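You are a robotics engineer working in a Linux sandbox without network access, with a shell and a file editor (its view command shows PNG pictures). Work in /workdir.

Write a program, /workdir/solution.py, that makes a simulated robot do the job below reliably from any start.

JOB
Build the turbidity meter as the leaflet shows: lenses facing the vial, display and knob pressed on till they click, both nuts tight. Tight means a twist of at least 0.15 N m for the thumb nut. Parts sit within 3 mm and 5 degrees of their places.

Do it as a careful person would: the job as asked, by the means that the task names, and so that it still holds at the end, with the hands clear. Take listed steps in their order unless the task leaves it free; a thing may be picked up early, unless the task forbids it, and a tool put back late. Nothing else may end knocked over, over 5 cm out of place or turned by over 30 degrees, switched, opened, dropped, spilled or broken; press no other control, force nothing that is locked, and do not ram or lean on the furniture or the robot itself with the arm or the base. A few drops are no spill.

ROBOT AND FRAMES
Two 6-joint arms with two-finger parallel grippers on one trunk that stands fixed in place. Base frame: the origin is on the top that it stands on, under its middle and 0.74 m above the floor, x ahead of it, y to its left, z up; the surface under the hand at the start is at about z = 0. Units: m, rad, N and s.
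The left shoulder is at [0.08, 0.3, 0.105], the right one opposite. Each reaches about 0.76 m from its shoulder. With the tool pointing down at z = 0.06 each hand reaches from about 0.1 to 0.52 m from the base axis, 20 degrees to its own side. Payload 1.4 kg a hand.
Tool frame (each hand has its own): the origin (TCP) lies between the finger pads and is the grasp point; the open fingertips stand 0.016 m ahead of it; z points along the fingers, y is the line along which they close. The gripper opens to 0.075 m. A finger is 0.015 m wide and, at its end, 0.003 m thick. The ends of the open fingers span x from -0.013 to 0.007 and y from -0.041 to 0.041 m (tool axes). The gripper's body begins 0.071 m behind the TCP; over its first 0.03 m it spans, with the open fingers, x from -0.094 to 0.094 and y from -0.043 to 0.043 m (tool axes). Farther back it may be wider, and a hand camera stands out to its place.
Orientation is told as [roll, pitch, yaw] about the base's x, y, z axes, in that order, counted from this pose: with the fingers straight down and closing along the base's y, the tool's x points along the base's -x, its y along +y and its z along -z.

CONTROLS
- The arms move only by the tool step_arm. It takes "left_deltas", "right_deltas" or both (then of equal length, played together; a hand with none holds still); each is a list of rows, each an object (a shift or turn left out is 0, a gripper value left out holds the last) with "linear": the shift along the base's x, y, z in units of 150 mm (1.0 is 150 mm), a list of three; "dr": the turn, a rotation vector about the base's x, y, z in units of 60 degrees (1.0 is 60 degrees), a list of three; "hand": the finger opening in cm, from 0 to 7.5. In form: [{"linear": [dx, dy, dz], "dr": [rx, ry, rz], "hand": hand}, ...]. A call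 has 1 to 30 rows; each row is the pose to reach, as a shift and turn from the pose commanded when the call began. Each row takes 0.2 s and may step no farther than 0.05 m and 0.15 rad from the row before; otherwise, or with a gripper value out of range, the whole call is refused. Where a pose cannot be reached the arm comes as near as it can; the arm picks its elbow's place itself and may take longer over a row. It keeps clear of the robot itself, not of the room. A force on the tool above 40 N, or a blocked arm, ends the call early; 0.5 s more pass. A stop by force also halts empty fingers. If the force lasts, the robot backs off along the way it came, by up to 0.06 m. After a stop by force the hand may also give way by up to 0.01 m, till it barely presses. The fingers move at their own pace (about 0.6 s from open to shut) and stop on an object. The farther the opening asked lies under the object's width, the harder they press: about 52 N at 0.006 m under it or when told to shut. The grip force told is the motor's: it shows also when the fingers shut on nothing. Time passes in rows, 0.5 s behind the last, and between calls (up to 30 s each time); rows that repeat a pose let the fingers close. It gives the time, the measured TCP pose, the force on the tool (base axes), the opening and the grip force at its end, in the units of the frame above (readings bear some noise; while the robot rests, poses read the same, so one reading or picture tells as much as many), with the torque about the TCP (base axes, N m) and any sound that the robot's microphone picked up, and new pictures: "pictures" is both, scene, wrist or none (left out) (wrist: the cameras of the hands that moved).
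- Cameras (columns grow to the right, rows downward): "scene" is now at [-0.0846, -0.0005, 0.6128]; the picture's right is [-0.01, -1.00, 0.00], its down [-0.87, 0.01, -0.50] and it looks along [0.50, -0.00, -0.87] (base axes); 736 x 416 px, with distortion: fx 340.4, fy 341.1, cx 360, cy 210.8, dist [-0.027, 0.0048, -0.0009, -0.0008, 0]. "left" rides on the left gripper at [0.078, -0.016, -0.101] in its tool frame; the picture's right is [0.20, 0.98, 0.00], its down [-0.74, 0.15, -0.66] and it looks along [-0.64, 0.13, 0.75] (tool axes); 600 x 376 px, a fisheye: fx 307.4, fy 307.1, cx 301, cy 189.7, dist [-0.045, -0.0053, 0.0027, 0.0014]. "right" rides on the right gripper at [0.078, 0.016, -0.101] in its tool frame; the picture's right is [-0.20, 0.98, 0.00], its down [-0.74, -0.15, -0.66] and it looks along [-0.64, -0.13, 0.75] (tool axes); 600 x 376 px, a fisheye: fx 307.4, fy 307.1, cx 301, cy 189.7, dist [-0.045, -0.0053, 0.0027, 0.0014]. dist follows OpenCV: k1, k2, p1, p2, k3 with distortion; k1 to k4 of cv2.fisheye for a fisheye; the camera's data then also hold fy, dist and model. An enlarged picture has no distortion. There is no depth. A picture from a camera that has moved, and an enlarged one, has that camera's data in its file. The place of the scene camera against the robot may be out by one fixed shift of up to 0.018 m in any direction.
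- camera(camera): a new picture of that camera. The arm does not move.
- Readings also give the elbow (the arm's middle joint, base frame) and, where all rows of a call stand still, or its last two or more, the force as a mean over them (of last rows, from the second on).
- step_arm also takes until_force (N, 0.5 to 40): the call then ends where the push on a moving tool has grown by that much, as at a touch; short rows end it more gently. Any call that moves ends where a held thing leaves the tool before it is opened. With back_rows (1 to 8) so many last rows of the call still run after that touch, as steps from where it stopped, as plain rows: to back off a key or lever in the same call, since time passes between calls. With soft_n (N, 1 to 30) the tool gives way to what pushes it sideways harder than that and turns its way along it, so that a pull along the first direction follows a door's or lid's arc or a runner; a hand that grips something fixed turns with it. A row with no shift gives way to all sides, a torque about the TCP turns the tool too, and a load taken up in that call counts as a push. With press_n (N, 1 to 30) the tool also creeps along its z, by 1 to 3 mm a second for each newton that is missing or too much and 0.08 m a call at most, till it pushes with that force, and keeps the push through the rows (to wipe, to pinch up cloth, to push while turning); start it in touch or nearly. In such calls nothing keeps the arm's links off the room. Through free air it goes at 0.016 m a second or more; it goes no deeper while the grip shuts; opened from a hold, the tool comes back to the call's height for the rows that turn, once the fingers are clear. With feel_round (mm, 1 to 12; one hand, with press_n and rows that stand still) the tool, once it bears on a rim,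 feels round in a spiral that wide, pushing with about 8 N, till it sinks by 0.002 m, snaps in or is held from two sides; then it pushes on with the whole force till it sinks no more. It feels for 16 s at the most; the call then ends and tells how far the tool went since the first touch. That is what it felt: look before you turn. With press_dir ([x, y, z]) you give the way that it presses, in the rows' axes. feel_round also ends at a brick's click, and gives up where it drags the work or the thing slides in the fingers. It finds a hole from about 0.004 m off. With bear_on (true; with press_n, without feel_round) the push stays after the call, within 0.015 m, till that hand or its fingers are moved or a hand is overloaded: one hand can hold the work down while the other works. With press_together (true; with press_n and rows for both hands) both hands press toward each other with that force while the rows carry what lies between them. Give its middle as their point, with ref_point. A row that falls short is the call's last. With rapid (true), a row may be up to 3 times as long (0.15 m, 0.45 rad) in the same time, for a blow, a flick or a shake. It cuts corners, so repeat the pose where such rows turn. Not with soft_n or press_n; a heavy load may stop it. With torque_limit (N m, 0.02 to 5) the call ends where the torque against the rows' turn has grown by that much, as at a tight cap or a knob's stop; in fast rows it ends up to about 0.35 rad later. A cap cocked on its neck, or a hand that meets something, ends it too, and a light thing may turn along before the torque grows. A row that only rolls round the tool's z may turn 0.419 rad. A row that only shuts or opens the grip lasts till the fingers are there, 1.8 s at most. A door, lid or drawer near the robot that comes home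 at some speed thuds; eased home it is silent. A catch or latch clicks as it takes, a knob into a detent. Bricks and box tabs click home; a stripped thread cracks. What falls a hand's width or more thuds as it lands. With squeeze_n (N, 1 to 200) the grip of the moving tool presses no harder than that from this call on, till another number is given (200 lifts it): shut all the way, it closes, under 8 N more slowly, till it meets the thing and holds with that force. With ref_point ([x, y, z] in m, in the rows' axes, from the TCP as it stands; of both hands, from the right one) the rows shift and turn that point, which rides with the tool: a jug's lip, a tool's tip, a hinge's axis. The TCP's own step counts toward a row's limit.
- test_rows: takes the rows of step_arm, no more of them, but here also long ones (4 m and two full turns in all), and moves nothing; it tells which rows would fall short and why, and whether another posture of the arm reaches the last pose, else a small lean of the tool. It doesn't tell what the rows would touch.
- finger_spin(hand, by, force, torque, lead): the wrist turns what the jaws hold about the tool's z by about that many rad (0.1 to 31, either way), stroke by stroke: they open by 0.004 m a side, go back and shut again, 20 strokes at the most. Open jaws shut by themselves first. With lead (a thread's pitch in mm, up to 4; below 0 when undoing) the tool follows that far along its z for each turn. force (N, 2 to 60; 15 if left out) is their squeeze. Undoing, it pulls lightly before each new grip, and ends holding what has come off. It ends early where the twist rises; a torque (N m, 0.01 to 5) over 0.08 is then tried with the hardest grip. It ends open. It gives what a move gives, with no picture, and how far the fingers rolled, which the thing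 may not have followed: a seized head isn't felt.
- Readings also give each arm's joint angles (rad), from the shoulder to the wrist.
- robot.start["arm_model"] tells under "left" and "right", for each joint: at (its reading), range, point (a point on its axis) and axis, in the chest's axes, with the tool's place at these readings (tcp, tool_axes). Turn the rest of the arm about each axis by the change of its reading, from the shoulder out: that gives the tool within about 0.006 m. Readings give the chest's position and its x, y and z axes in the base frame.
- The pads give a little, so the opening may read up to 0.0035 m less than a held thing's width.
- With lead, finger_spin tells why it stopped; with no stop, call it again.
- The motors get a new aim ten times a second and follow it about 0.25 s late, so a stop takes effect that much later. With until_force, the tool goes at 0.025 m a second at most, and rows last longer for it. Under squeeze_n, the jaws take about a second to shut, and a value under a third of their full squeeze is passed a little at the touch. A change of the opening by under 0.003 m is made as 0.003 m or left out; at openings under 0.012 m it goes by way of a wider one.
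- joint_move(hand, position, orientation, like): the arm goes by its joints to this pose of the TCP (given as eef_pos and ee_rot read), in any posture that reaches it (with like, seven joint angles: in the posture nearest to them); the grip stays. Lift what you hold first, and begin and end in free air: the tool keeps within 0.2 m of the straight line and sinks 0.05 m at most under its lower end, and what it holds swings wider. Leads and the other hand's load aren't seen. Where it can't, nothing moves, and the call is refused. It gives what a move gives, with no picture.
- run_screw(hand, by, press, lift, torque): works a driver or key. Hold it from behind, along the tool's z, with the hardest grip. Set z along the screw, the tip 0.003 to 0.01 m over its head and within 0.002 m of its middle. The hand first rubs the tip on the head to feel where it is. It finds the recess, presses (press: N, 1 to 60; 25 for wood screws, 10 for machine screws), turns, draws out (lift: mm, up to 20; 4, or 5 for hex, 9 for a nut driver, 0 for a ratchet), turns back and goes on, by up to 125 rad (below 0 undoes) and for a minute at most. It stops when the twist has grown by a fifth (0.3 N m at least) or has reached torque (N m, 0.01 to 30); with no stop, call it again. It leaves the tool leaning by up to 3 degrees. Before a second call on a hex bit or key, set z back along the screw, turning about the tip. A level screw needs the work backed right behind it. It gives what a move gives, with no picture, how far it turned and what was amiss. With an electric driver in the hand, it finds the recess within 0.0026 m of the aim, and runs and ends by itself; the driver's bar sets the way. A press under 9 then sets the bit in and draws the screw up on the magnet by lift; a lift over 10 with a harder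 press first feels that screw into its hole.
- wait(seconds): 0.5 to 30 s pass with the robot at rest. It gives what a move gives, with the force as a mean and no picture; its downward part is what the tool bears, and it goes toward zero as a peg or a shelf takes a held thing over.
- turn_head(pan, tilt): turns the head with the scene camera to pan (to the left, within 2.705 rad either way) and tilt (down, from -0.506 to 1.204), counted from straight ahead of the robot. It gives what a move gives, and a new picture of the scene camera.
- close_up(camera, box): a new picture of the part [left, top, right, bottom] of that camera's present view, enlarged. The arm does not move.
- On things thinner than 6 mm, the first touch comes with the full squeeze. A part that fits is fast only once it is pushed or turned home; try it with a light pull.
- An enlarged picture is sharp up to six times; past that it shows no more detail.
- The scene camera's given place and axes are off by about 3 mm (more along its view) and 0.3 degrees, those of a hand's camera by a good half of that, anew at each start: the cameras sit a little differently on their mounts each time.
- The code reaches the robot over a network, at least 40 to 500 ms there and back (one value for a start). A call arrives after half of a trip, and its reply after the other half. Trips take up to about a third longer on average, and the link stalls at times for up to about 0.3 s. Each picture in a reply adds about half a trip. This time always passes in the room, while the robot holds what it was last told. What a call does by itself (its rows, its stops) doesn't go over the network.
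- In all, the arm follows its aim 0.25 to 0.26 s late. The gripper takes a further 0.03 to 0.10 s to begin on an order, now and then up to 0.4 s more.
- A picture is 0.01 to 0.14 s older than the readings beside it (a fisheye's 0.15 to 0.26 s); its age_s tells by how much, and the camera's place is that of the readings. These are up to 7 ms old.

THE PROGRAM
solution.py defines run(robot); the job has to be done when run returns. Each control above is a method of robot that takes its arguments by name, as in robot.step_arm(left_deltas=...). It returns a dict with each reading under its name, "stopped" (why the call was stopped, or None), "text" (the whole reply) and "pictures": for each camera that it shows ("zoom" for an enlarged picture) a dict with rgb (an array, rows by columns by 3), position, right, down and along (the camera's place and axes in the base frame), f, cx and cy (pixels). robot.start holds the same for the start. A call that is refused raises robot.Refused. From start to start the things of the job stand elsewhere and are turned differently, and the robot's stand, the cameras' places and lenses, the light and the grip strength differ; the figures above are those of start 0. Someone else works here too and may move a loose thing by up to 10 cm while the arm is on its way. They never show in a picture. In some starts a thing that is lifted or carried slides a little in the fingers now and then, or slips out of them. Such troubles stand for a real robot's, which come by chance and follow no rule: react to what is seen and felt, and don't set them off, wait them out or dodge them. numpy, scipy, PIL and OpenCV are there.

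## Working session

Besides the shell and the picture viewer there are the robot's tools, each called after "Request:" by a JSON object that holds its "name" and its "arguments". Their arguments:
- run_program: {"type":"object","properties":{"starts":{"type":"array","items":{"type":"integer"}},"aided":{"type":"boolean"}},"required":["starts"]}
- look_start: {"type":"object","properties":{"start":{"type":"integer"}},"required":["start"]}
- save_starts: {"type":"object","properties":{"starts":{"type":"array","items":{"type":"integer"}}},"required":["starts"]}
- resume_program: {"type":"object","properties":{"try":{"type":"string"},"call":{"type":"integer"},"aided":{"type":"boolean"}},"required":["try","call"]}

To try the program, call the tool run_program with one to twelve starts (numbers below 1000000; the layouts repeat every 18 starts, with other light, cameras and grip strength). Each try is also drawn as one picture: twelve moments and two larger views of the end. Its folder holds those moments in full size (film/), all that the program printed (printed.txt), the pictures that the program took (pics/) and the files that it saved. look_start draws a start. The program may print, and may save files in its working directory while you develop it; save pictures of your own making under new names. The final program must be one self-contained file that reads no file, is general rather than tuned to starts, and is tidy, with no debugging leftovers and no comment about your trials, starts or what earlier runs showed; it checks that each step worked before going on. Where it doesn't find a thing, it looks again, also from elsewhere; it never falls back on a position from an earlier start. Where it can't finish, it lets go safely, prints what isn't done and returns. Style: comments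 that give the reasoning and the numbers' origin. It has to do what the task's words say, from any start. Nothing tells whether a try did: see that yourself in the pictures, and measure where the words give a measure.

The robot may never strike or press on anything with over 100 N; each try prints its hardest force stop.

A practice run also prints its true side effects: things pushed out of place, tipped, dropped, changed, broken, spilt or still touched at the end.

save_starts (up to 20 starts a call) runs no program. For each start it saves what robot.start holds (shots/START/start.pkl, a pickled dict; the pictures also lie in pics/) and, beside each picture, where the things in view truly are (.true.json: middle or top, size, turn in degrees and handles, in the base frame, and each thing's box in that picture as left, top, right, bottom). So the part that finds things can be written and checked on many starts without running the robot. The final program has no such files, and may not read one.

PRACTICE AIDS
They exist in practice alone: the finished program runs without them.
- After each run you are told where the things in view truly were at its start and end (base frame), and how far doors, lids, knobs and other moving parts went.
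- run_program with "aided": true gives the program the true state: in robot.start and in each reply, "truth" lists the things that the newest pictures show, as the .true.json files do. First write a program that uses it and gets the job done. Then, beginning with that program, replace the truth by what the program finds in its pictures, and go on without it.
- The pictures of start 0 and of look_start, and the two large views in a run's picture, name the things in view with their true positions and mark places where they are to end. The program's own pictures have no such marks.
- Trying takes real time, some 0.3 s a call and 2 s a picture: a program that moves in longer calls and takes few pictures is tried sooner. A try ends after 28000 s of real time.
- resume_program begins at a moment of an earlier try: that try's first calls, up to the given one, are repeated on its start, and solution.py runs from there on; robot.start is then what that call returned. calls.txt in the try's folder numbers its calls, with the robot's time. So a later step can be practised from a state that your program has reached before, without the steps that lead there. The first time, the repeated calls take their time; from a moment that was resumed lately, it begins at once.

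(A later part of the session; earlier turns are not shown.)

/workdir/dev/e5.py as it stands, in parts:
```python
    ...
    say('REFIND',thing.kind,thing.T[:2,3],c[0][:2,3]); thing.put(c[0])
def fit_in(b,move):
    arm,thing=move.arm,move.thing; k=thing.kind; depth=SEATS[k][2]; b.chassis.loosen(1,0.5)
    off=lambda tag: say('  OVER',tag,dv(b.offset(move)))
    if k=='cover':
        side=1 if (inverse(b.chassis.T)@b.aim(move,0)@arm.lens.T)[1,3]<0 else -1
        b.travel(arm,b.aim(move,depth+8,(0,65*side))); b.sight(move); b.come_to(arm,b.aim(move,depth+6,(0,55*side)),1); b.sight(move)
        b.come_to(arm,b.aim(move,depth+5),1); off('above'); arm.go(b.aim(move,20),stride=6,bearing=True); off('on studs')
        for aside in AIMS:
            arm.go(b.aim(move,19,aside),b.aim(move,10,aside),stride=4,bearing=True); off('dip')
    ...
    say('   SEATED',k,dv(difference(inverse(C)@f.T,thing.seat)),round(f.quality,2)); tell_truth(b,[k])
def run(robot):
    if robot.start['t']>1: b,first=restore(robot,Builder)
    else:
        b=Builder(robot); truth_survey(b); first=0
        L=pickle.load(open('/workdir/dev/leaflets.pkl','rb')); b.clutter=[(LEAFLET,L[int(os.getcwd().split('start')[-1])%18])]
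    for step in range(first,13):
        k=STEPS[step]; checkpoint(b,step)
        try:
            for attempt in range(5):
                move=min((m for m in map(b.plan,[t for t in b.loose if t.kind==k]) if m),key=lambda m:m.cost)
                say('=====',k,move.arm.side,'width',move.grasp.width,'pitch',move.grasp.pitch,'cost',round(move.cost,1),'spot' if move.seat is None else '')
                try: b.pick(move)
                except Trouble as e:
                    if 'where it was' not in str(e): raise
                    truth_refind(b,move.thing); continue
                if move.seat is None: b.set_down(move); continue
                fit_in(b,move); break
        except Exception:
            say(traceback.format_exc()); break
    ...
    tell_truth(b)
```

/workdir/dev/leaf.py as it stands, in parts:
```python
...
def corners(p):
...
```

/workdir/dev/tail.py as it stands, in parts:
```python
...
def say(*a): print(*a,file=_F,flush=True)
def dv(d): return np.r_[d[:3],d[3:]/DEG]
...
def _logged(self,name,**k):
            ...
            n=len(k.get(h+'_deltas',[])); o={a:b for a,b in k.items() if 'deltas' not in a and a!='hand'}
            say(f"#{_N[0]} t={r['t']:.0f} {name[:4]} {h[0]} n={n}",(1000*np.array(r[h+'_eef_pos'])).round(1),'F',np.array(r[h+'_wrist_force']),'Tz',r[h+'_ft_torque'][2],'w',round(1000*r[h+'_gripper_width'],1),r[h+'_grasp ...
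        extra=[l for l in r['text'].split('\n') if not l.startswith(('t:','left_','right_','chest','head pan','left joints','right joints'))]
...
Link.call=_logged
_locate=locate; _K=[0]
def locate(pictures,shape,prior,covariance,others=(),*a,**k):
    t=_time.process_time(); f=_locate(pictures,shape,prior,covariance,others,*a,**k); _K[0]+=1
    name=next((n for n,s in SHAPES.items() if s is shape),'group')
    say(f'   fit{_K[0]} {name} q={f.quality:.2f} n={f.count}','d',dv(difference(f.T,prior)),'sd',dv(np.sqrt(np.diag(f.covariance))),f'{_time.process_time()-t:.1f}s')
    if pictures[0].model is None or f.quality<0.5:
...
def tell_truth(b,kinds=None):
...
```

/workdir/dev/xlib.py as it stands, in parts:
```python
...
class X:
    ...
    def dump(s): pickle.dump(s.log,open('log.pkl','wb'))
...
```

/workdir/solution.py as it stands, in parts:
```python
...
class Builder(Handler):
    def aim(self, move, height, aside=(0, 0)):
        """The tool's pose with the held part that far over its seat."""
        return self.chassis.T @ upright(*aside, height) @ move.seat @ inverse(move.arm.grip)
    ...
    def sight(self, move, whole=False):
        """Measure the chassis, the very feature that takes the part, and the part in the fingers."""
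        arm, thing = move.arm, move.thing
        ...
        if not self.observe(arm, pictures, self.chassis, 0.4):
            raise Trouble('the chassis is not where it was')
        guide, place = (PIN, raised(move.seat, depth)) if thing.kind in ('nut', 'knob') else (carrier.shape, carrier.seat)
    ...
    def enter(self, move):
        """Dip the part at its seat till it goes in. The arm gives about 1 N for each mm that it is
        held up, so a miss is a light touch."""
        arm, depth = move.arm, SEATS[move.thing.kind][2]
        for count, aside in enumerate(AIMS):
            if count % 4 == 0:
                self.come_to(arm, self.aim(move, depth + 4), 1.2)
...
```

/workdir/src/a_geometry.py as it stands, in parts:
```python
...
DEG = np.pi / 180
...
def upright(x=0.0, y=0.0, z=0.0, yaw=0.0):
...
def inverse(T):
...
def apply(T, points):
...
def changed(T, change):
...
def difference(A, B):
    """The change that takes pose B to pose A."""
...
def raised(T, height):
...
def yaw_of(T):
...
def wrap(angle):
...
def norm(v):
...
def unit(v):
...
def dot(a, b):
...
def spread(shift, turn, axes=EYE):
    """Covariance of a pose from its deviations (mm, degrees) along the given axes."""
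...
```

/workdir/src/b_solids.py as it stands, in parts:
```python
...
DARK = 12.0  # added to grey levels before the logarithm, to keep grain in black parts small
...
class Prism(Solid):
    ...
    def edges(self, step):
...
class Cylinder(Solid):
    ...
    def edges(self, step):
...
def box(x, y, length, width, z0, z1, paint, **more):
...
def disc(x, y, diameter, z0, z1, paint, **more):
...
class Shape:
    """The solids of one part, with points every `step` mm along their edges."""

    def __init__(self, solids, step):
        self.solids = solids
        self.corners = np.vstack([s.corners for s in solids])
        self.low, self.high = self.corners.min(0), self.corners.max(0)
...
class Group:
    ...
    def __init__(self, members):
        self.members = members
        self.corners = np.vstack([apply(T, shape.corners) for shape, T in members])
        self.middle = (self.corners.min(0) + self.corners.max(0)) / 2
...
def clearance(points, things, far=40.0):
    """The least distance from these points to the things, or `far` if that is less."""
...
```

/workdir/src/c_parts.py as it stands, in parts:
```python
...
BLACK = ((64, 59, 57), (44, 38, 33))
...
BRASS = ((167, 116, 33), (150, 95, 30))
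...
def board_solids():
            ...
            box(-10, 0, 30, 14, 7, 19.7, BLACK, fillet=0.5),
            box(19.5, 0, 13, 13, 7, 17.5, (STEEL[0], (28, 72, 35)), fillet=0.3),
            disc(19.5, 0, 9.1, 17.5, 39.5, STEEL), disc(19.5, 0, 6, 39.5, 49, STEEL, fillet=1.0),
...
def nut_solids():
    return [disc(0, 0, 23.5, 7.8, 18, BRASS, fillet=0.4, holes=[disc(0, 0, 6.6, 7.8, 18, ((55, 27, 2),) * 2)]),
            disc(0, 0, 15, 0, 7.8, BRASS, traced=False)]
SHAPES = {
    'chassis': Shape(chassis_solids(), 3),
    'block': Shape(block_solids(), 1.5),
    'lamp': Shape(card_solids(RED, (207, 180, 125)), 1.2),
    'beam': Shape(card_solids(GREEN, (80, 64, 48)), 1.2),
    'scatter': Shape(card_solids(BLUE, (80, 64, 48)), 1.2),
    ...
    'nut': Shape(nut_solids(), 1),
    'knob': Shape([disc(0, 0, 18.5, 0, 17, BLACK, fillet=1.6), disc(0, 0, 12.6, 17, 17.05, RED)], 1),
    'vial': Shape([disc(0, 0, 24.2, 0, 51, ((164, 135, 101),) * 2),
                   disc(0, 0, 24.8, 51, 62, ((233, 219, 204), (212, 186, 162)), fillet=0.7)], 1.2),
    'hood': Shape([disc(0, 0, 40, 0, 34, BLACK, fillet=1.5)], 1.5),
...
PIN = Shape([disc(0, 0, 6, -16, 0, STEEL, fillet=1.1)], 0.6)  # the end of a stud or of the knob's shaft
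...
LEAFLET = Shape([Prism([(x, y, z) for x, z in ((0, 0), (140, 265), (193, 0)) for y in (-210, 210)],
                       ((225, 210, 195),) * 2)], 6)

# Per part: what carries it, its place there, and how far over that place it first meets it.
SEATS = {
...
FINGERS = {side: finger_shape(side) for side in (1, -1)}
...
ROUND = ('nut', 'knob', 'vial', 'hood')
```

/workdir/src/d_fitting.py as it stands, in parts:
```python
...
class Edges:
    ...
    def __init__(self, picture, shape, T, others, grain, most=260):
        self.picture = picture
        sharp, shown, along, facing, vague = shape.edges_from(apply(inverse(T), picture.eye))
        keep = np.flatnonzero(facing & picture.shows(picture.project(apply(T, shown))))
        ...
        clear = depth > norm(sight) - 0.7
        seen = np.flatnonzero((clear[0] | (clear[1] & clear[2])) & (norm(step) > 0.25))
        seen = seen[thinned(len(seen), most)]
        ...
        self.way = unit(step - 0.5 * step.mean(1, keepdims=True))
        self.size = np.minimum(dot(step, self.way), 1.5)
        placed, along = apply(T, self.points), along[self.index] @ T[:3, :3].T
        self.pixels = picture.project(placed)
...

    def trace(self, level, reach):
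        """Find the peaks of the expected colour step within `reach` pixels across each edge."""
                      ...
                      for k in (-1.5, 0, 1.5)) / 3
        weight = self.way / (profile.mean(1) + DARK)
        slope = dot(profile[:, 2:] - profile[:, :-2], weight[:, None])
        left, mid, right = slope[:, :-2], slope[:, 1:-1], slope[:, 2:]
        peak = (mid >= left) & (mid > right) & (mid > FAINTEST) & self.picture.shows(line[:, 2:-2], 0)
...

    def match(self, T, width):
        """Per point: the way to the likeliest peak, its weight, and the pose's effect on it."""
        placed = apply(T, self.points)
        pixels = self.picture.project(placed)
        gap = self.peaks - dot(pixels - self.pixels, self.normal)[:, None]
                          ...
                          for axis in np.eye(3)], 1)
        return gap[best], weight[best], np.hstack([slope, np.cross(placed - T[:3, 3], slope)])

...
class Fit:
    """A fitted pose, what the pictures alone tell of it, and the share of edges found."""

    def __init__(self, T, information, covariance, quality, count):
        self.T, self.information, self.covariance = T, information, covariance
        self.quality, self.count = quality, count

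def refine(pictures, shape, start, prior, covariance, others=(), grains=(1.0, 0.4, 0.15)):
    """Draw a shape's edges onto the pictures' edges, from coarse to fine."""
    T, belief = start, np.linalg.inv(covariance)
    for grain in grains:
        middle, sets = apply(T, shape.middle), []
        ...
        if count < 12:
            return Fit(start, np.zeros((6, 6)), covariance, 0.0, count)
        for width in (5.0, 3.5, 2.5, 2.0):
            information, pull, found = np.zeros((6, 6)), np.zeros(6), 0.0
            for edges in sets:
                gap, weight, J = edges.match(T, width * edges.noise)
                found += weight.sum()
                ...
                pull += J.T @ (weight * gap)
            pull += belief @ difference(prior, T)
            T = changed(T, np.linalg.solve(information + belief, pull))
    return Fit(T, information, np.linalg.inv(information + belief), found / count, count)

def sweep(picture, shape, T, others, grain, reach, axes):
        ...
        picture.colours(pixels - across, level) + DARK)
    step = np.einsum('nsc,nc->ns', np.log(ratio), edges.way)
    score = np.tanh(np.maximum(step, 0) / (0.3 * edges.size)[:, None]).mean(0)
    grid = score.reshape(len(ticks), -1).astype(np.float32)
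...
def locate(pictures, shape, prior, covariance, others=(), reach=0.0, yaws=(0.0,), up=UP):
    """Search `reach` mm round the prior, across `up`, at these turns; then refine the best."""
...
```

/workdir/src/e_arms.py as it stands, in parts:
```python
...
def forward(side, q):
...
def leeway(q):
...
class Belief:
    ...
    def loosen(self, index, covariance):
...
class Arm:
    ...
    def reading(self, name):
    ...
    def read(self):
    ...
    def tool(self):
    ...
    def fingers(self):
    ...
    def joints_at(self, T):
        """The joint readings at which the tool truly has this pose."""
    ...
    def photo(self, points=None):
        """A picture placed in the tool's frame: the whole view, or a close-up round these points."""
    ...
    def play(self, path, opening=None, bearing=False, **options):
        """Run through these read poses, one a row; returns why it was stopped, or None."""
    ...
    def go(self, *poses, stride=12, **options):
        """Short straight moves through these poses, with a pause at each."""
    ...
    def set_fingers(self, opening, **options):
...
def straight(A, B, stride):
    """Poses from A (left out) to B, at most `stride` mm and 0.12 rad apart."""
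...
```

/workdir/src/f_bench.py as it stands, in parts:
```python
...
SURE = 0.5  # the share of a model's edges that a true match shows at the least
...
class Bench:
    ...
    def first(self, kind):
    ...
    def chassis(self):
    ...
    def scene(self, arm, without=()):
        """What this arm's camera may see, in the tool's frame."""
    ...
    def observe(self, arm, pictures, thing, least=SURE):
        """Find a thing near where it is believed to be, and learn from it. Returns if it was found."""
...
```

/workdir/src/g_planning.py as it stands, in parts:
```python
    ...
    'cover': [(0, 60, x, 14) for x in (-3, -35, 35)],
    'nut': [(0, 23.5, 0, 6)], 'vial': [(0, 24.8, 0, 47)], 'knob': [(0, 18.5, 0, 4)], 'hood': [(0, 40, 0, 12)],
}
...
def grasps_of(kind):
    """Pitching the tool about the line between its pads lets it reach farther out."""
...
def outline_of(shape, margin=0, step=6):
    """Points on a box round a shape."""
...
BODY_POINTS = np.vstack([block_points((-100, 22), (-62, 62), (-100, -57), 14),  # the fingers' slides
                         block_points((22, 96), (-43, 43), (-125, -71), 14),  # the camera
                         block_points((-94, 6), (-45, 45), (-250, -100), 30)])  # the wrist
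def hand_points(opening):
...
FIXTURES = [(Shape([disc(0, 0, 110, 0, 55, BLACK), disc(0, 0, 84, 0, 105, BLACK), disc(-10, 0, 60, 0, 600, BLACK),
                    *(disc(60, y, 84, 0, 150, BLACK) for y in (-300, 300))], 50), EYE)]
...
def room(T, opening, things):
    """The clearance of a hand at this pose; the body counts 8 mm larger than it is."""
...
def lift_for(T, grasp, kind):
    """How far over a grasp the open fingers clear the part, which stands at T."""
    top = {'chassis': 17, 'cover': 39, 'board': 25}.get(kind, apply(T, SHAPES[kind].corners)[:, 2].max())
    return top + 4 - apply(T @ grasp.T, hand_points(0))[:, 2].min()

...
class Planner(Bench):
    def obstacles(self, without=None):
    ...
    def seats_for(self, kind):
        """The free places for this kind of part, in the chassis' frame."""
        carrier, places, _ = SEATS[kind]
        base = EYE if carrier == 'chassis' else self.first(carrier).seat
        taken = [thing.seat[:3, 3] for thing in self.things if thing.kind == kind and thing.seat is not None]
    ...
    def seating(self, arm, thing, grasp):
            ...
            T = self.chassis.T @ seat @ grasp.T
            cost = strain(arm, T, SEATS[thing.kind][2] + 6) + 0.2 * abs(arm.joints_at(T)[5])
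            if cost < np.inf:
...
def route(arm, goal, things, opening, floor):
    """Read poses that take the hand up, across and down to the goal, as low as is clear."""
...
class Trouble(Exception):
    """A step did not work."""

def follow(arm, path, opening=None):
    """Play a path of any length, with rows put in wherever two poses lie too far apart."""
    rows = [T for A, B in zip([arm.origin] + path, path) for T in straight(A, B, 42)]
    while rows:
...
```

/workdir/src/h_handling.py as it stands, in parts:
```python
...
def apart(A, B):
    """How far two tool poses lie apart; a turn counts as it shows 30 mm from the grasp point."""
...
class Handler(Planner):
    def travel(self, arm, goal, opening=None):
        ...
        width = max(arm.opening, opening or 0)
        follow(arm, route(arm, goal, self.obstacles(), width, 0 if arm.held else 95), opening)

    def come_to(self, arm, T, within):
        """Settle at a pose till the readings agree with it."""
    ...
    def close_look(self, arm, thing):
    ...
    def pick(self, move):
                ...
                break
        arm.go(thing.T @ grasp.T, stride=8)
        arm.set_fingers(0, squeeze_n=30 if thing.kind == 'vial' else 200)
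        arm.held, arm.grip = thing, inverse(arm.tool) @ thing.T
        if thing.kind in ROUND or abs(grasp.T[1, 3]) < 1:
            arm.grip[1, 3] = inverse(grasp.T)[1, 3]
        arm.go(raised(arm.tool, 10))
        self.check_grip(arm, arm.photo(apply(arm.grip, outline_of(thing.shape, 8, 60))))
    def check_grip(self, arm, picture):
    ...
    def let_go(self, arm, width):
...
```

```bash
cd /workdir && grep -E "fit[0-9]+ (board|knob)" runs/012_start12/log.txt | cut -c1-100 | head -30; python3 dev/show.py 3 500 012_start12:135,151,209,212,216,223
```

```text
   fit4 board q=0.74 n=260 d [-2.63 -1.65 -0.13  0.09  0.06 -0.29] sd [0.48 0.51 0.52 0.2  0.18 0.62
   fit77 board q=0.67 n=260 d [ 1.07  0.82  0.01  0.05 -0.08  0.2 ] sd [0.2  0.36 0.46 0.15 0.17 0.3
   fit94 board q=0.73 n=260 d [-2.69  0.89 -0.49 -0.05  0.06  0.18] sd [0.3  0.11 0.56 0.22 0.25 0.2
   fit97 knob q=0.85 n=181 d [ 1.35 -1.01  0.33  0.04  0.02 -0.07] sd [0.85 0.83 0.66 0.16 0.21 3.01
   fit99 board q=0.70 n=260 d [ 0.44 -0.3  -0.86  0.02 -0.03  0.09] sd [0.14 0.06 0.24 0.16 0.22 0.1
   fit100 board q=0.78 n=260 d [-0.32 -0.07 -0.13  0.19  0.14  0.04] sd [0.16 0.06 0.19 0.2  0.43 0.
   fit101 board q=0.78 n=260 d [-0.35 -0.07 -0.14  0.2   0.06  0.04] sd [0.19 0.06 0.21 0.21 0.53 0.
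   fit103 board q=0.80 n=260 d [-0.03 -0.04 -0.27  0.12 -0.39  0.05] sd [0.17 0.06 0.19 0.19 0.39 0.
   fit104 board q=0.79 n=260 d [-0.09 -0.05 -0.3   0.16 -0.62  0.04] sd [0.19 0.06 0.21 0.2  0.48 0.
   fit106 board q=0.82 n=260 d [-0.14  0.04  0.17 -0.16 -0.18  0.01] sd [0.17 0.06 0.19 0.19 0.42 0.
   fit107 board q=0.82 n=260 d [-0.19  0.04  0.21 -0.16 -0.29 -0.  ] sd [0.2  0.06 0.21 0.2  0.52 0.
   fit109 board q=0.82 n=260 d [-0.03  0.    0.02  0.02 -0.1   0.05] sd [0.17 0.06 0.19 0.18 0.43 0.
   fit110 board q=0.81 n=260 d [-0.09  0.    0.08 -0.01 -0.18  0.03] sd [0.19 0.06 0.21 0.2  0.46 0.
   fit112 board q=0.80 n=260 d [-0.01  0.01 -0.01 -0.01 -0.03  0.05] sd [0.16 0.06 0.19 0.18 0.39 0.
   fit113 board q=0.79 n=260 d [-0.03  0.01 -0.01 -0.05 -0.07  0.05] sd [0.19 0.06 0.21 0.19 0.46 0.
   fit115 board q=0.77 n=260 d [-0.89 -0.01 -0.34  0.88 -0.54  0.38] sd [0.18 0.06 0.25 0.22 0.39 0.
   fit123 knob q=0.76 n=161 d [ 1.2   1.12  0.2  -0.01 -0.06  0.21] sd [0.17 0.59 0.57 0.22 0.19 3.0
   fit135 board q=0.77 n=260 d [-0.1  -0.03 -0.22 -0.01 -0.05  0.4 ] sd [0.12 0.04 0.21 0.08 0.09 0.
   fit139 board q=0.74 n=184 d [ 0.19 -0.04 -0.16 -0.08 -0.02  0.07] sd [0.13 0.04 0.21 0.08 0.09 0.
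   fit143 board q=0.76 n=194 d [ 0.11  0.08 -0.11 -0.08 -0.02  0.07] sd [0.13 0.04 0.21 0.08 0.09 0.
   fit147 board q=0.76 n=193 d [ 0.17  0.06 -0.12 -0.08 -0.02 -0.15] sd [0.13 0.04 0.21 0.08 0.09 0.
   fit187 knob q=0.80 n=181 d [-0.37 -0.28 -0.34 -0.08  0.07  0.03] sd [0.45 0.66 0.49 0.57 0.23 2.9
   fit225 knob q=0.92 n=133 d [ 2.1   0.82 -0.98 -0.08  0.06  0.07] sd [0.43 0.13 0.68 1.71 0.28 3.2
   fit226 knob q=0.76 n=133 d [ 0.22  0.41 -2.21 -2.12  0.04  4.08] sd [0.3  0.09 0.47 1.54 0.24 2.8
   fit227 knob q=0.78 n=134 d [ 0.31  0.85 -0.7  -1.02 -0.01  2.05] sd [0.33 0.09 0.51 1.45 0.24 2.7
   fit228 knob q=0.76 n=134 d [ 1.1  -0.   -0.69  1.02  0.   -1.89] sd [0.23 0.08 0.37 1.36 0.24 2.5
   fit229 knob q=0.84 n=107 d [ 0.51  0.52 -0.14 -0.16  0.16 -0.16] sd [0.2  0.12 0.3  0.43 0.39 0.6
   fit230 knob q=0.84 n=107 d [ 0.66  0.56 -0.36 -0.18  0.2  -0.19] sd [0.25 0.15 0.39 0.56 0.47 0.8
   fit231 knob q=0.84 n=107 d [ 0.08  0.08 -0.1  -0.19 -0.05 -0.2 ] sd [0.19 0.12 0.3  0.42 0.38 0.6
   fit232 knob q=0.85 n=107 d [ 0.11  0.12 -0.2  -0.27 -0.13 -0.3 ] sd [0.24 0.15 0.39 0.55 0.46 0.8
```

View /tmp/s.png

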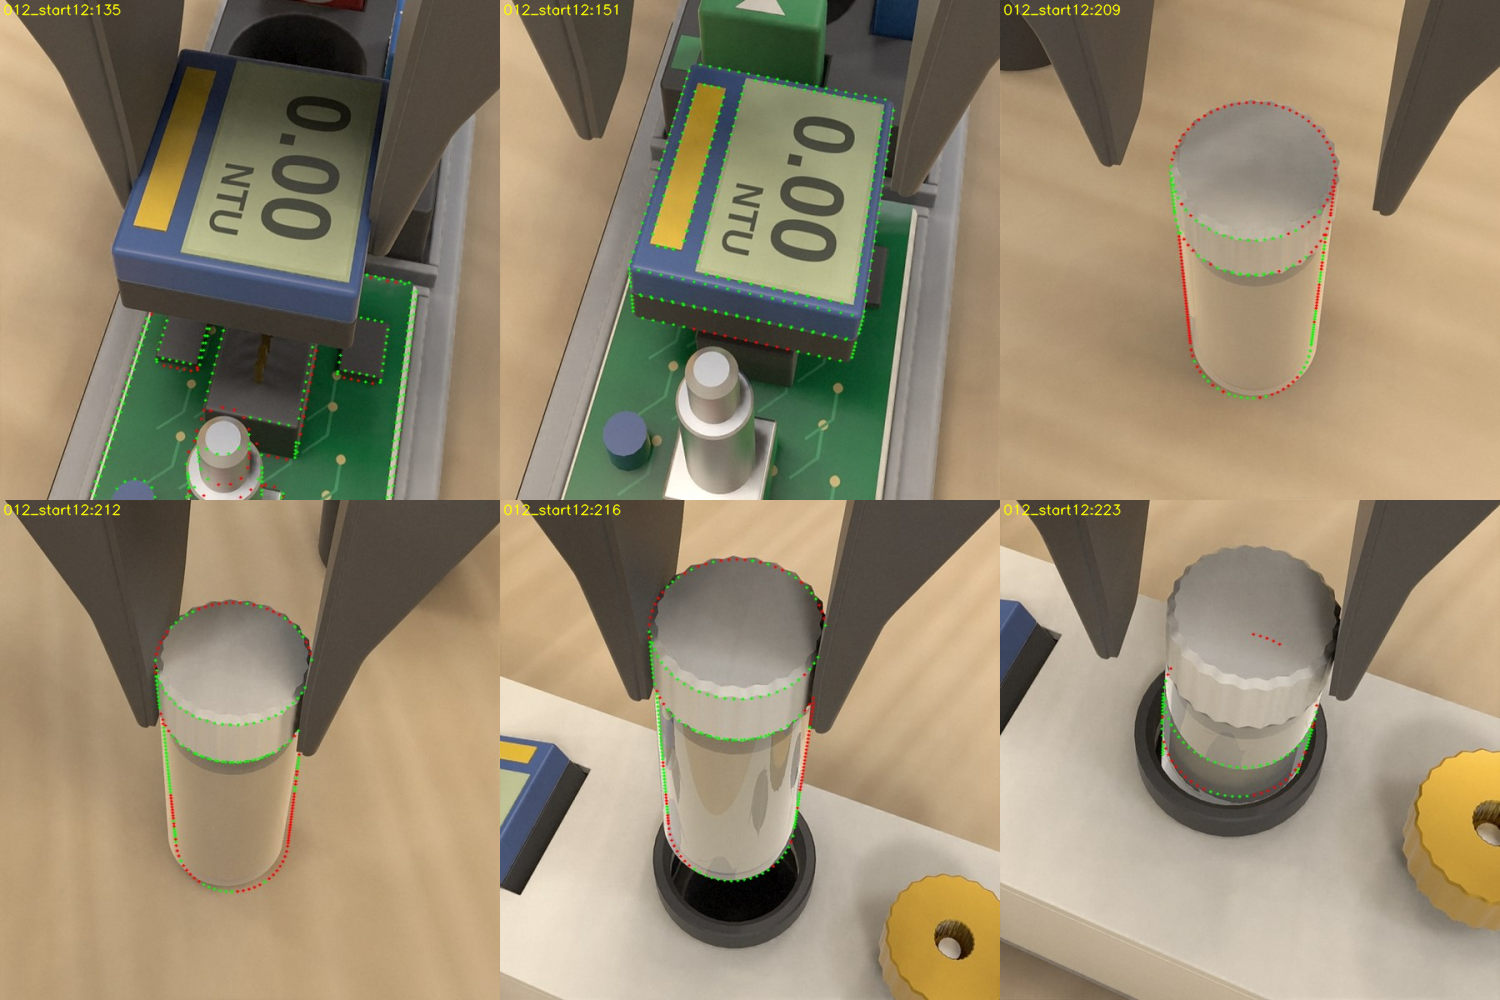

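```bash
cd /workdir && awk '/===== knob left/{f=1} /===== hood/{f=0} f' runs/012_start12/log.txt | grep -E "DIP|OVER|^#.*step|fit[0-9]* (group|knob)" | tail -n 42 | cut -c1-125 | head -36; echo; awk '/===== display/{f=1} f' runs/008_start0/log.txt | grep -E "^#|OVER|TRUTH disp" | tail -n 16 | cut -c1-130
```

```text
   fit242 group q=0.51 n=161 d [-0.35  1.16  0.52 -0.9   0.47  0.61] sd [0.23 0.15 0.27 0.18 0.19 0.09] 0.2s
   fit243 group q=0.67 n=74 d [ 1.42 -0.93  0.16  0.01 -0.   -0.  ] sd [0.17 0.05 0.29 0.1  0.1  0.5 ] 0.0s
   fit244 knob q=0.82 n=138 d [ 0.19 -0.04 -0.31  0.1   0.01 -0.  ] sd [0.19 0.09 0.28 0.29 0.34 0.7 ] 0.0s
   fit245 knob q=0.82 n=138 d [ 0.35 -0.08 -0.55  0.15 -0.02 -0.  ] sd [0.24 0.1  0.36 0.32 0.39 1.  ] 0.3s
  OVER above [-0.16 -2.2  28.48 -1.15  0.72  0.16]
#587 t=1578 step l n=3 [275.   82.   92.6] F [0.5 0.1 0.7] Tz 0.01 w 17.5 54.4  
#588 t=1579 step l n=2 [275.4  81.5  89.9] F [-1.   0.4 -0.1] Tz 0.0 w 17.5 54.0  
   fit246 group q=0.61 n=123 d [ 0.56 -1.31 -0.14  0.02 -0.07 -0.46] sd [0.18 0.14 0.18 0.17 0.15 0.09] 0.1s
   fit247 group q=0.00 n=8 d [0. 0. 0. 0. 0. 0.] sd [0.6 0.6 0.3 0.1 0.1 0.5] 0.0s
   fit248 knob q=0.87 n=138 d [ 0.06 -0.09  0.01  0.11  0.   -0.  ] sd [0.19 0.09 0.28 0.29 0.35 0.7 ] 0.0s
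   fit249 knob q=0.87 n=138 d [ 0.07 -0.1   0.    0.14  0.02 -0.  ] sd [0.24 0.1  0.36 0.31 0.39 1.  ] 0.1s
#591 t=1581 step l n=5 [275.2  80.9  89.5] F [ 2.  -1.6  8.8] Tz -0.02 w 17.5 54.3  
  DIP 0 [ 0.69  0.01 12.24 -0.11 -0.25 -0.2 ] depth 9
#592 t=1583 step l n=6 [275.2  81.   89.5] F [ 2.1 -1.4  7.8] Tz -0.02 w 17.5 54.3  
  DIP 1 [ 0.69  0.1  12.25 -0.09 -0.27 -0.2 ] depth 9
#593 t=1585 step l n=7 [275.4  81.2  89.5] F [ 1.1 -0.2  6.7] Tz -0.04 w 17.5 54.0  
  DIP 2 [ 0.91  0.23 12.26 -0.07 -0.28 -0.08] depth 9
#594 t=1587 step l n=7 [273.7  81.8  83.4] F [-0.6 -0.1  0.8] Tz -0.04 w 17.5 53.4  
  DIP 3 [-0.65  1.43  6.21  0.09  0.08 -0.19] depth 9
#595 t=1588 step l n=2 [274.6  80.9  90.1] F [-1.5  0.8  0. ] Tz 0.0 w 17.5 53.8  
   fit250 group q=0.61 n=123 d [ 0.28  0.11 -0.2   0.06 -0.01 -0.15] sd [0.18 0.14 0.18 0.17 0.15 0.09] 0.1s
   fit251 group q=0.00 n=5 d [0. 0. 0. 0. 0. 0.] sd [0.6 0.6 0.3 0.1 0.1 0.5] 0.0s
   fit252 knob q=0.87 n=138 d [ 0.    0.01 -0.06  0.04 -0.02 -0.  ] sd [0.19 0.08 0.28 0.29 0.35 0.7 ] 0.0s
   fit253 knob q=0.88 n=138 d [ 0.03  0.   -0.11  0.05 -0.03 -0.  ] sd [0.24 0.1  0.36 0.31 0.39 1.  ] 0.1s
#598 t=1590 step l n=5 [274.1  81.5  83. ] F [ 0.2 -0.2  0.3] Tz -0.03 w 17.5 54.0  
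  DIP 4 [-0.42  0.66  5.73  0.14  0.02  0.01] depth 9
#599 t=1591 step l n=3 [274.6  81.5  81.7] F [ 0.5 -1.7  5.1] Tz -0.04 w 17.5 54.0  
  OVER down [0.05 0.53 4.45 0.15 0.01 0.13]
#600 t=1593 step l n=3 [274.5  81.6  81.3] F [ 0.9 -1.6 10.6] Tz -0.01 w 17.5 53.5  
  OVER push 10 [ 0.02  0.57  4.05 -0.09 -0.13  0.13]
#602 t=1594 step l n=4 [273.8  81.6  79.8] F [ 1.6 -1.9 13.6] Tz 0.01 w 17.5 54.5  
  OVER push 18 [-0.56  0.64  2.54 -0.53 -0.37  0.13]
#604 t=1596 step l n=4 [273.7  81.8  79.4] F [ 1.7 -0.7 17.6] Tz 0.0 w 17.5 53.9  
  OVER push 26 [-0.54  0.74  2.14 -0.87 -0.56  0.13]
#606 t=1598 step l n=4 [273.2  81.8  79. ] F [ 0.1 -1.  21.5] Tz -0.03 w 17.5 53.5  
  OVER push 34 [-0.93  0.62  1.73 -1.63 -0.83  0.12]

#351 t=450 step r n=5 [185.7 115.7  65.9] F [-0.1  0.5  0.2] Tz -0.01 w 29.4 26.1  
#352 t=452 step r n=5 [186.9 116.3  67.5] F [ 0.6  0.6 -0.1] Tz -0.03 w 29.4 26.1  
#353 t=453 step r n=5 [185.9 115.9  66.3] F [-0.4  0.7 -0.7] Tz 0.01 w 29.4 26.0  
#354 t=455 step r n=5 [186.6 117.   69.9] F [-0.7 -0.8  0.9] Tz 0.01 w 29.4 26.0  
#357 t=456 step r n=1 [187.8 117.   66.8] F [-0.4  0.2  0.5] Tz -0.01 w 29.4 25.8  
#358 t=457 step r n=1 [186.9 116.6  64.4] F [-0.1 -0.4  0.6] Tz -0.01 w 29.4 25.8  
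#359 t=458 step r n=1 [186.7 116.9  63.5] F [-0.4  0.3  3.5] Tz 0.0 w 29.4 26.3  
#360 t=459 step r n=1 [186.8 116.8  63.1] F [-0.3  1.1  6. ] Tz 0.0 w 29.4 26.1  
#361 t=459 step r n=1 [186.8 117.   62.5] F [0.9 0.9 6.4] Tz -0.02 w 29.4 25.6  
#362 t=461 step r n=5 [185.3 117.1  56.5] F [-0.6 -2.1 13.3] Tz -0.05 w 29.4 26.2 {'press_n': 25} 
#363 t=462 step r n=1 [185.  117.   56.5] F [-0.4 -3.2 10. ] Tz 0.0 w 29.4 25.7  
#364 t=463 step r n=1 [186.5 116.9  44.6] F [-0.1 -2.1  5.8] Tz -0.01 w 35.6 0.4  
#365 t=464 step r n=2 [188.5 118.4  59.3] F [-1.9 -3.6 -1.5] Tz -0.02 w 35.6 0.0  
#368 t=471 step r n=28 [ 383.1 -391.6  199. ] F [ 1.8 -0.8  1.7] Tz -0.03 w 35.6 0.0  
#369 t=475 step r n=20 [  27.2 -545.6  199.8] F [ 0.5 -1.1  0.2] Tz -0.01 w 35.6 0.1  
   TRUTH display [0.196, 0.103, 0.04] in chassis [ 8.1  1.3 40. ] foot 33.0 yaw 0.0 tilt 0
```

```bash
cd /workdir && python3 - <<'E'
def sub(p,*pairs):
    s=open(p).read()
    for a,b in zip(pairs[::2],pairs[1::2]):
        assert a in s,(p,a); s=s.replace(a,b)
    open(p,'w').write(s)
sub('src/b_solids.py','''    """The solids of one part, with points every `step` mm along their edges."""

    def __init__(self, solids, step):
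        self.solids = solids
''','''    """The solids of one part, with points every `step` mm along their edges. The edges of a
    glassy one may be lighter or darker than what lies behind them."""

    def __init__(self, solids, step, glassy=False):
        self.solids, self.glassy = solids, glassy
''','''        self.members = members
''','''        self.members, self.glassy = members, False
''')
sub('src/c_parts.py','disc(0, 0, 23.5, 7.8, 18, BRASS','disc(0, 0, 23.9, 7.8, 18, BRASS','disc(0, 0, 18.5, 0, 17, BLACK, fillet=1.6), disc(0, 0, 12.6,','disc(0, 0, 18.9, 0, 17, BLACK, fillet=1.6), disc(0, 0, 12.85,',
 'fillet=0.7)], 1.2),','fillet=0.7)], 1.2, True),',
 '''            box(19.5, 0, 13, 13,''','''            box(-10, 0, 22, 1, 19.7, 26, BRASS, traced=False),
            box(19.5, 0, 13, 13,''')
s=open('src/c_parts.py').read(); i=s.index('# Per part: what carries it'); j=s.index('STEPS =')
s=s[:i]+'''

class Seat:
    """Where a part belongs: its `places` on the `carrier`. It meets the tight fit `depth` over
    them, and clears everything from the height `free` on."""

    def __init__(self, carrier, places, depth, free=0):
        self.carrier, self.places, self.depth, self.free = carrier, places, depth, max(depth, free)


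SEATS = {
    'block': Seat('chassis', [upright(-48, 0, 12)], 4.5),
    'lamp': Seat('block', [upright(-21.07, -6, 3, np.pi / 2)], 16),
    'beam': Seat('block', [upright(21.07, -6, 3, -np.pi / 2)], 16),
    'scatter': Seat('block', [upright(0, 15.03, 3)], 16),
    'battery': Seat('chassis', [upright(68, 0, 12), upright(68, 0, 12, np.pi)], 7.2),
    'board': Seat('chassis', [upright(18, 0, 12)], 4.5),
    'display': Seat('board', [upright(-10, 0, 19.7)], 6.3),
    'cover': Seat('chassis', [upright(0, 0, 12)], 16, 52),
    'nut': Seat('chassis', [upright(-91, 0, 51), upright(91, 0, 51)], 13),
    'vial': Seat('block', [upright(0, -6, 3)], 16, 43),
    'knob': Seat('board', [upright(19.5, 0, 40)], 9),
    'hood': Seat('cover', [upright(-48, -6, 39)], 7, 26),
}
'''+s[j:]
open('src/c_parts.py','w').write(s)
sub('src/d_fitting.py','''        self.picture = picture
        sharp''','''        self.picture, self.glassy, self.middle = picture, shape.glassy, shape.middle
        sharp''',
'''(norm(step) > 0.25))''','''((norm(step) > 0.25) | self.glassy))''',
'''        self.size = np.minimum(dot(step, self.way), 1.5)
''','''        self.size = np.full(len(step), 0.35) if self.glassy else np.minimum(dot(step, self.way), 1.5)
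''',
'''        weight = self.way / (profile.mean(1) + DARK)
        slope = dot(profile[:, 2:] - profile[:, :-2], weight[:, None])
''','''        slope = self.along_way((profile[:, 2:] - profile[:, :-2]) / (profile.mean(1, keepdims=True) + DARK))
''',
'''    def trace(self''','''    def along_way(self, steps):
        """How much of these (points, places, 3) colour steps is of the expected sort."""
        return norm(steps) if self.glassy else dot(steps, self.way[:, None])

    def trace(self''',
'''    def match(self, T, width):
        """Per point: the way to the likeliest peak, its weight, and the pose's effect on it."""
        placed = apply(T, self.points)
''','''    def match(self, T, width, swell=0.0):
        """Per point: the way to the likeliest peak, its weight, and the effect on it of the pose
        and of the share by which the shape swells."""
        outward = (self.points - self.middle) @ T[:3, :3].T
        placed = apply(T, self.points) + swell * outward
''',
'''np.hstack([slope, np.cross(placed - T[:3, 3], slope)])''','''np.c_[slope, np.cross(placed - T[:3, 3], slope), dot(slope, outward)]''',
'''    def __init__(self, T, information, covariance, quality, count):
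        self.T, self.information, self.covariance = T, information, covariance
''','''    def __init__(self, T, covariance, quality, count):
        self.T, self.covariance = T, covariance
''','A fitted pose, what the pictures alone tell of it, and the share','A fitted pose, its covariance, and the share',
'''    T, belief = start, np.linalg.inv(covariance)
''','''    # Blur and glare make a thing look a tenth of a millimetre larger or smaller. So its size is
    # an unknown, too; else a small part would seem to tell its distance too well.
    T, swell, belief = start, 0.0, np.pad(np.linalg.inv(covariance), (0, 1))
    belief[6, 6] = (0.001 + 0.1 / shape.reach) ** -2
''','return Fit(start, np.zeros((6, 6)), covariance, 0.0, count)','return Fit(start, covariance, 0.0, count)',
'np.zeros((6, 6)), np.zeros(6), 0.0','np.zeros((7, 7)), np.zeros(7), 0.0','edges.match(T, width * edges.noise)','edges.match(T, width * edges.noise, swell)',
'''            pull += belief @ difference(prior, T)
            T = changed(T, np.linalg.solve(information + belief, pull))
    return Fit(T, information, np.linalg.inv(information + belief), found / count, count)''','''            step = np.linalg.solve(information + belief, pull + belief @ np.r_[difference(prior, T), -swell])
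            T, swell = changed(T, step[:6]), swell + step[6]
    return Fit(T, np.linalg.inv(information + belief)[:6, :6], found / count, count)''',
'''    step = np.einsum('nsc,nc->ns', np.log(ratio), edges.way)
''','''    step = edges.along_way(np.log(ratio))
''')
sub('src/g_planning.py',"'nut': [(0, 23.5, 0, 6)]","'nut': [(0, 24, 0, 6)]","(0, 18.5, 0, 4)","(0, 19, 0, 4)",
"""    top = {'chassis': 17, 'cover': 39, 'board': 25}.get(kind, apply(T, SHAPES[kind].corners)[:, 2].max())
    return top + 4 - apply(T @ grasp.T, hand_points(0))[:, 2].min()""",
"""    corners = SHAPES[kind].corners
    top = apply(T, corners[corners[:, 2] < {'chassis': 20, 'cover': 40, 'board': 27}.get(kind, 99)])[:, 2].max()
    return top + 4 - apply(T @ grasp.T, hand_points(0))[:, 2].min()""",
"        carrier, places, _ = SEATS[kind]\n","        carrier, places = SEATS[kind].carrier, SEATS[kind].places\n",
"SEATS[thing.kind][2] + 6","SEATS[thing.kind].free + 6",
'''def follow(arm, path, opening=None):
    """Play a path of any length, with rows put in wherever two poses lie too far apart."""
''','''def follow(arm, path, opening=None):
    """Play a path of any length, with rows put in wherever two poses lie too far apart."""
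''')
sub('src/h_handling.py','''        follow(arm, route(arm, goal, self.obstacles(), width, 0 if arm.held else 95), opening)
''','''        path = route(arm, goal, self.obstacles(), width, 0 if arm.held else 95)
        if opening and opening > arm.opening + 3 and arm.tool[2, 3] < 92:
            # The fingers open only over the tallest part, the 64 mm of a stud.
            rise = next(i for i, T in enumerate(path) if T[2, 3] > min(90, path[0][2, 3] + 60) or i > 4)
            follow(arm, path[:rise + 1])
            path = path[rise + 1:]
        follow(arm, path, opening)
''','''        arm.go(thing.T @ grasp.T, stride=8)
''','''        arm.go(thing.T @ grasp.T, stride=8)
        if apart(arm.tool, thing.T @ grasp.T) > 2.5:
            arm.go(thing.T @ grasp.T)
''','''        if thing.kind in ROUND or abs(grasp.T[1, 3]) < 1:
            arm.grip[1, 3] = inverse(grasp.T)[1, 3]
''','''        arm.grip[1, 3] = inverse(grasp.T)[1, 3]  # the fingers have centred it
''')
s=open('dev/tail.py').read()
s=s.replace("    name=next((n for n,s in SHAPES.items() if s is shape),'group')\n","""    name=_name(shape)
    if name in SAVE:
        pickle.dump(dict(pics=[{**p.__dict__,'pyramid':{},'rgb':cv2.imencode('.png',p.rgb)[1]} for p in pictures],shape=_plain(shape),prior=prior,cov=covariance,others=[(_plain(s),T) for s,T in others],a=a,k=k,T=f.T),open(f'fit{_K[0]:03d}.pkl','wb'))
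""")
s=s.replace("_locate=locate;","""SAVE={'vial','knob','nut','pin','hood','battery','cover'}
def _name(shape): return next((n for n,s in {**SHAPES,'pin':PIN,'leaflet':LEAFLET,'f1':FINGERS[1],'f-1':FINGERS[-1]}.items() if s is shape),'group')
def _plain(shape): return [(_plain(s),T) for s,T in shape.members] if isinstance(shape,Group) else _name(shape)
_locate=locate;""")
open('dev/tail.py','w').write(s)
E
cat > src/i_building.py <<'E'


# ----------------------------------------------------------------------------
# Building a part in.
# ----------------------------------------------------------------------------

class Search:
    """Where a seat's mouth may lie round its measured place, given the dips that missed it."""

    def __init__(self):
        ticks = np.arange(-3, 3.01, 0.2)
        self.places = np.stack(np.meshgrid(ticks, ticks), -1)
        square = dot(self.places, self.places)
        self.chance = np.exp(-square / (2 * 0.6 ** 2)) + 0.04 * np.exp(-square / (2 * 1.6 ** 2))

    def missed(self, at):
        """The seats have about half a millimetre of play to each side."""
        self.chance *= 1 - 0.8 * (np.abs(self.places - at).max(-1) < 0.5)

    def best(self):
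        return self.places.reshape(-1, 2)[cv2.GaussianBlur(self.chance, (0, 0), 2).argmax()]


class Builder(Handler):
    def aim(self, move, height, aside=(0, 0), yaw=0.0):
        """The tool's pose with the held part that far over its seat."""
        return (self.chassis.T @ changed(move.seat, np.r_[aside, height, 0, 0, yaw])
                @ inverse(move.arm.grip))

    def offset(self, move):
        """How the held part lies from its seat, in the chassis' axes."""
        return difference(inverse(self.chassis.T) @ move.arm.tool @ move.arm.grip, move.seat)

    def sight(self, move):
        """Measure the chassis, the very feature that takes the part, and the part in the fingers."""
        arm, thing, seat = move.arm, move.thing, SEATS[move.thing.kind]
        carrier = self.first(seat.carrier)
        mouth = outline_of(thing.shape, 6, 60) * [1, 1, 0] + [0, 0, seat.depth]
        points = np.vstack([apply(arm.grip, outline_of(thing.shape, 3, 60)),
                            apply(inverse(arm.tool) @ self.chassis.T @ move.seat, mouth)])
        pictures = [arm.photo(), arm.photo(points)]
        if not self.observe(arm, pictures, self.chassis, 0.4):
            raise Trouble('the chassis is not where it was')
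        on_pin = thing.kind in ('nut', 'knob')
        guide, place = (PIN, raised(move.seat, seat.depth)) if on_pin else (carrier.shape, carrier.seat)
        if place is not None:
            C = inverse(arm.tool) @ self.chassis.T
            fit = locate(pictures[1:], guide, C @ place, spread([0.6, 0.6, 0.3], [0.1, 0.1, 0.5], C),
                         self.scene(arm, [carrier]))
            if fit.quality > SURE and fit.count > 30:
                found = changed(place, difference(inverse(C) @ fit.T, place) * [1, 1, 0, 0, 0, not on_pin])
                move.seat = found @ inverse(place) @ move.seat
                if not on_pin:
                    carrier.seat = found
        self.check_grip(arm, pictures[1])

    def dip(self, move, aside, yaw, beyond):
        """Lower the part at one spot, aiming `beyond` mm under the mouth; returns where it stops.
        It always comes from the same side, so that the joints' friction errs alike each time."""
        depth = SEATS[move.thing.kind].depth
        move.arm.go(self.aim(move, depth + 7, aside + 1.5, yaw), self.aim(move, depth + 4, aside, yaw),
                    self.aim(move, depth - beyond, aside, yaw), stride=5, bearing=True)
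        return self.offset(move)

    def enter(self, move):
        """Dip the part at its seat till it goes in.

        The arm lags by up to 4 mm and then gives 0.7 N per mm, so 9 mm make a light touch. The
        display's pins take 6 N even when they fit.
        """
        arm, kind = move.arm, move.thing.kind
        depth, search, bias = SEATS[kind].depth, Search(), np.zeros(6)
        # A first touch beside a shallow seat tells how high its mouth is.
        beside = SEATS[kind].free == depth
        for count in range(30):
            if count % 8 == 7:
                arm.go(self.aim(move, depth + 7), stride=5, bearing=True)
                self.sight(move)
            wanted = np.r_[(0, -3.0) if beside else search.best(), 0, 0, 0, 0]
            at = self.dip(move, (wanted - bias)[:2], -bias[5], 20 if kind == 'display' and not beside else 9)
            say('  DIP', count, dv(at), 'want', wanted[:2], 'depth', depth, 'F', arm.reading('wrist_force'))
            if at[2] < depth - (4.2 if beside else 2.8):
                return
            bias += (at - wanted) * (0.6 if count else 0.9)
            if beside:
                # Pictures tell least well how far along the line of sight the part is.
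                ray = unit(arm.grip[:3, 3] - arm.lens.eye)
                arm.grip[:3, 3] += ray * np.clip(depth - at[2], -3, 3) / (arm.tool[2, :3] @ ray)
            else:
                search.missed(at[:2])
            beside = False
        raise Trouble(f'the {kind} does not go in')

    def approach(self, move):
        """Bring the held part over the mouth of its seat."""
        arm, seat = move.arm, SEATS[move.thing.kind]
        self.chassis.loosen(1, 0.5)
        if move.thing.kind == 'cover':
            # It would hide the chassis, so it first hovers beside it, away from the camera's side.
            side = -np.sign((inverse(self.chassis.T) @ self.aim(move, 0) @ arm.lens.T)[1, 3])
            self.travel(arm, self.aim(move, seat.free + 10, (0, 65 * side)))
            self.sight(move)
            self.come_to(arm, self.aim(move, seat.free + 7, (0, 55 * side)), 1.5)
        else:
            self.travel(arm, self.aim(move, seat.free + 16))
            self.sight(move)
            self.come_to(arm, self.aim(move, seat.free + 9), 1.5)
        self.sight(move)
        if seat.free > seat.depth:
            self.come_to(arm, self.aim(move, seat.free + 6), 1)
            arm.go(self.aim(move, seat.depth + 5), stride=6, bearing=True)

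    def press(self, move):
        """Push harder step by step, up to about 30 N, till the catch is heard."""
        for beyond in (12, 20, 28, 36, 44):
            stopped = move.arm.go(self.aim(move, -beyond), stride=4, bearing=True)
            say('  PUSH', beyond, dv(self.offset(move)), move.arm.reading('wrist_force'))
            heard = 'heard' in self.link.last['text']
            if heard or stopped:
                break
        move.arm.go(self.aim(move, -2), stride=8, bearing=True)
        return heard
E
cat > dev/e6.py <<'E'
def screw(b,move):
    arm=move.arm; thing=move.thing
    b.let_go(arm,26); thing.chassis,thing.seat=b.chassis,raised(move.seat,6)
    grasp=grasps_of('nut')[0]
    at=lambda yaw,dz=0: upright(*(b.chassis.T@move.seat)[:2,3],54+dz,yaw)@grasp.T
    now=yaw_of(arm.tool@inverse(grasp.T))
    def end(sign):
        y=now
        while leeway(arm.joints_at(at(y+sign*0.1)))>0.02 and abs(y-now)<4 and clearance(apply(at(y+sign*0.1),BODY_POINTS),FIXTURES,50)>35 and room(at(y+sign*0.1),34,b.obstacles(thing))>1: y+=sign*0.1
        return y
    hi,lo=end(1),end(-1); say('RANGE',hi-now,lo-now)
    def turn(a,c,step,dz=0,**k):
        ys=np.linspace(a,c,int(abs(c-a)/step)+2)[1:]; path=[forward(arm.side,arm.joints_at(at(y,dz))) for y in ys]
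        path=straight(arm.origin,path[0],20)+path[1:]
        for i in range(0,len(path),30):
            st=arm.play(path[i:i+30],**k)
            if st: return st
    cur=lambda: now+wrap(yaw_of(arm.tool@inverse(grasp.T))-now) if 0 else (hi+lo)/2+wrap(yaw_of(arm.tool@inverse(grasp.T))-(hi+lo)/2)
    total=0
    for n in range(22):
        turn(cur(),hi,0.14); b.come_to(arm,at(hi),1.2)
        if n%4==0:
            b.chassis.loosen(0.5,0.3); b.observe(arm,[arm.photo()],b.chassis)
        arm.set_fingers(0,squeeze_n=12); y0=cur()
        st=turn(hi,lo,0.14,torque_limit=0.12); total+=y0-cur()
        say('STROKE',n,round(total/6.283,2),dv(difference(arm.tool,at(cur()))),'T',arm.reading('ft_torque'),st); tell_truth(b,['nut','chassis'])
        if st: 
            arm.set_fingers(32); y=min(cur()+1.0,hi); turn(cur(),y,0.14); b.come_to(arm,at(y),1.2); arm.set_fingers(0,squeeze_n=200)
            for i in range(1,16):
                arm.play([forward(arm.side,arm.joints_at(at(y-0.025*i,-8)))]*4,bearing=True)
                say('TWIST',i,round((y-cur())/DEG,1),arm.reading('ft_torque'),arm.reading('mean force'))
                if i%3==0: tell_truth(b,['nut','chassis'])
                if abs(arm.reading('ft_torque')[2])>LIMIT: break
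            tight=abs(arm.reading('ft_torque')[2])>0.2
            arm.go(at(cur(),0),bearing=True); arm.set_fingers(32); arm.aim=None
            if tight: break
        else: arm.set_fingers(32)
    thing.seat=move.seat
LIMIT=0.8
def fit_in(b,move):
    arm,thing=move.arm,move.thing; k=thing.kind
    off=lambda tag: say('  OVER',tag,dv(b.offset(move)))
    b.approach(move); off('above'); b.enter(move)
    if k=='nut':
        arm.go(b.aim(move,2),stride=5,bearing=True); off('down'); screw(b,move)
    else:
        arm.go(b.aim(move,-4),stride=5,bearing=True); off('down')
        if k in('display','knob'): b.press(move); off('eased')
        b.let_go(arm,move.grasp.width)
    arm.held=None; thing.chassis,thing.seat=b.chassis,move.seat
    arm.go(raised(arm.tool,lift_for(thing.T,move.grasp,k)+8)); b.chassis.loosen(1.5,1)
    b.observe(arm,[arm.photo()],b.chassis); C=inverse(arm.tool)@b.chassis.T
    f=locate([b.close_look(arm,thing)],thing.shape,C@thing.seat,spread([1,1,3],[2,2,2],C),b.scene(arm,[thing]),reach=4)
    say('   SEATED',k,dv(difference(inverse(C)@f.T,thing.seat)),round(f.quality,2)); tell_truth(b,[k])
E
python3 - <<'E'
s=open('/workdir/dev/e5.py').read()
i=s.index('def fit_in'); j=s.index('def run(')
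open('/workdir/dev/ck.py','w').write(s[:i])
open('/workdir/dev/e6.py','a').write(s[j:])
E
dev/build.sh dev/tail.py dev/ck.py dev/e6.py
```

```text
1632 solution.py
```

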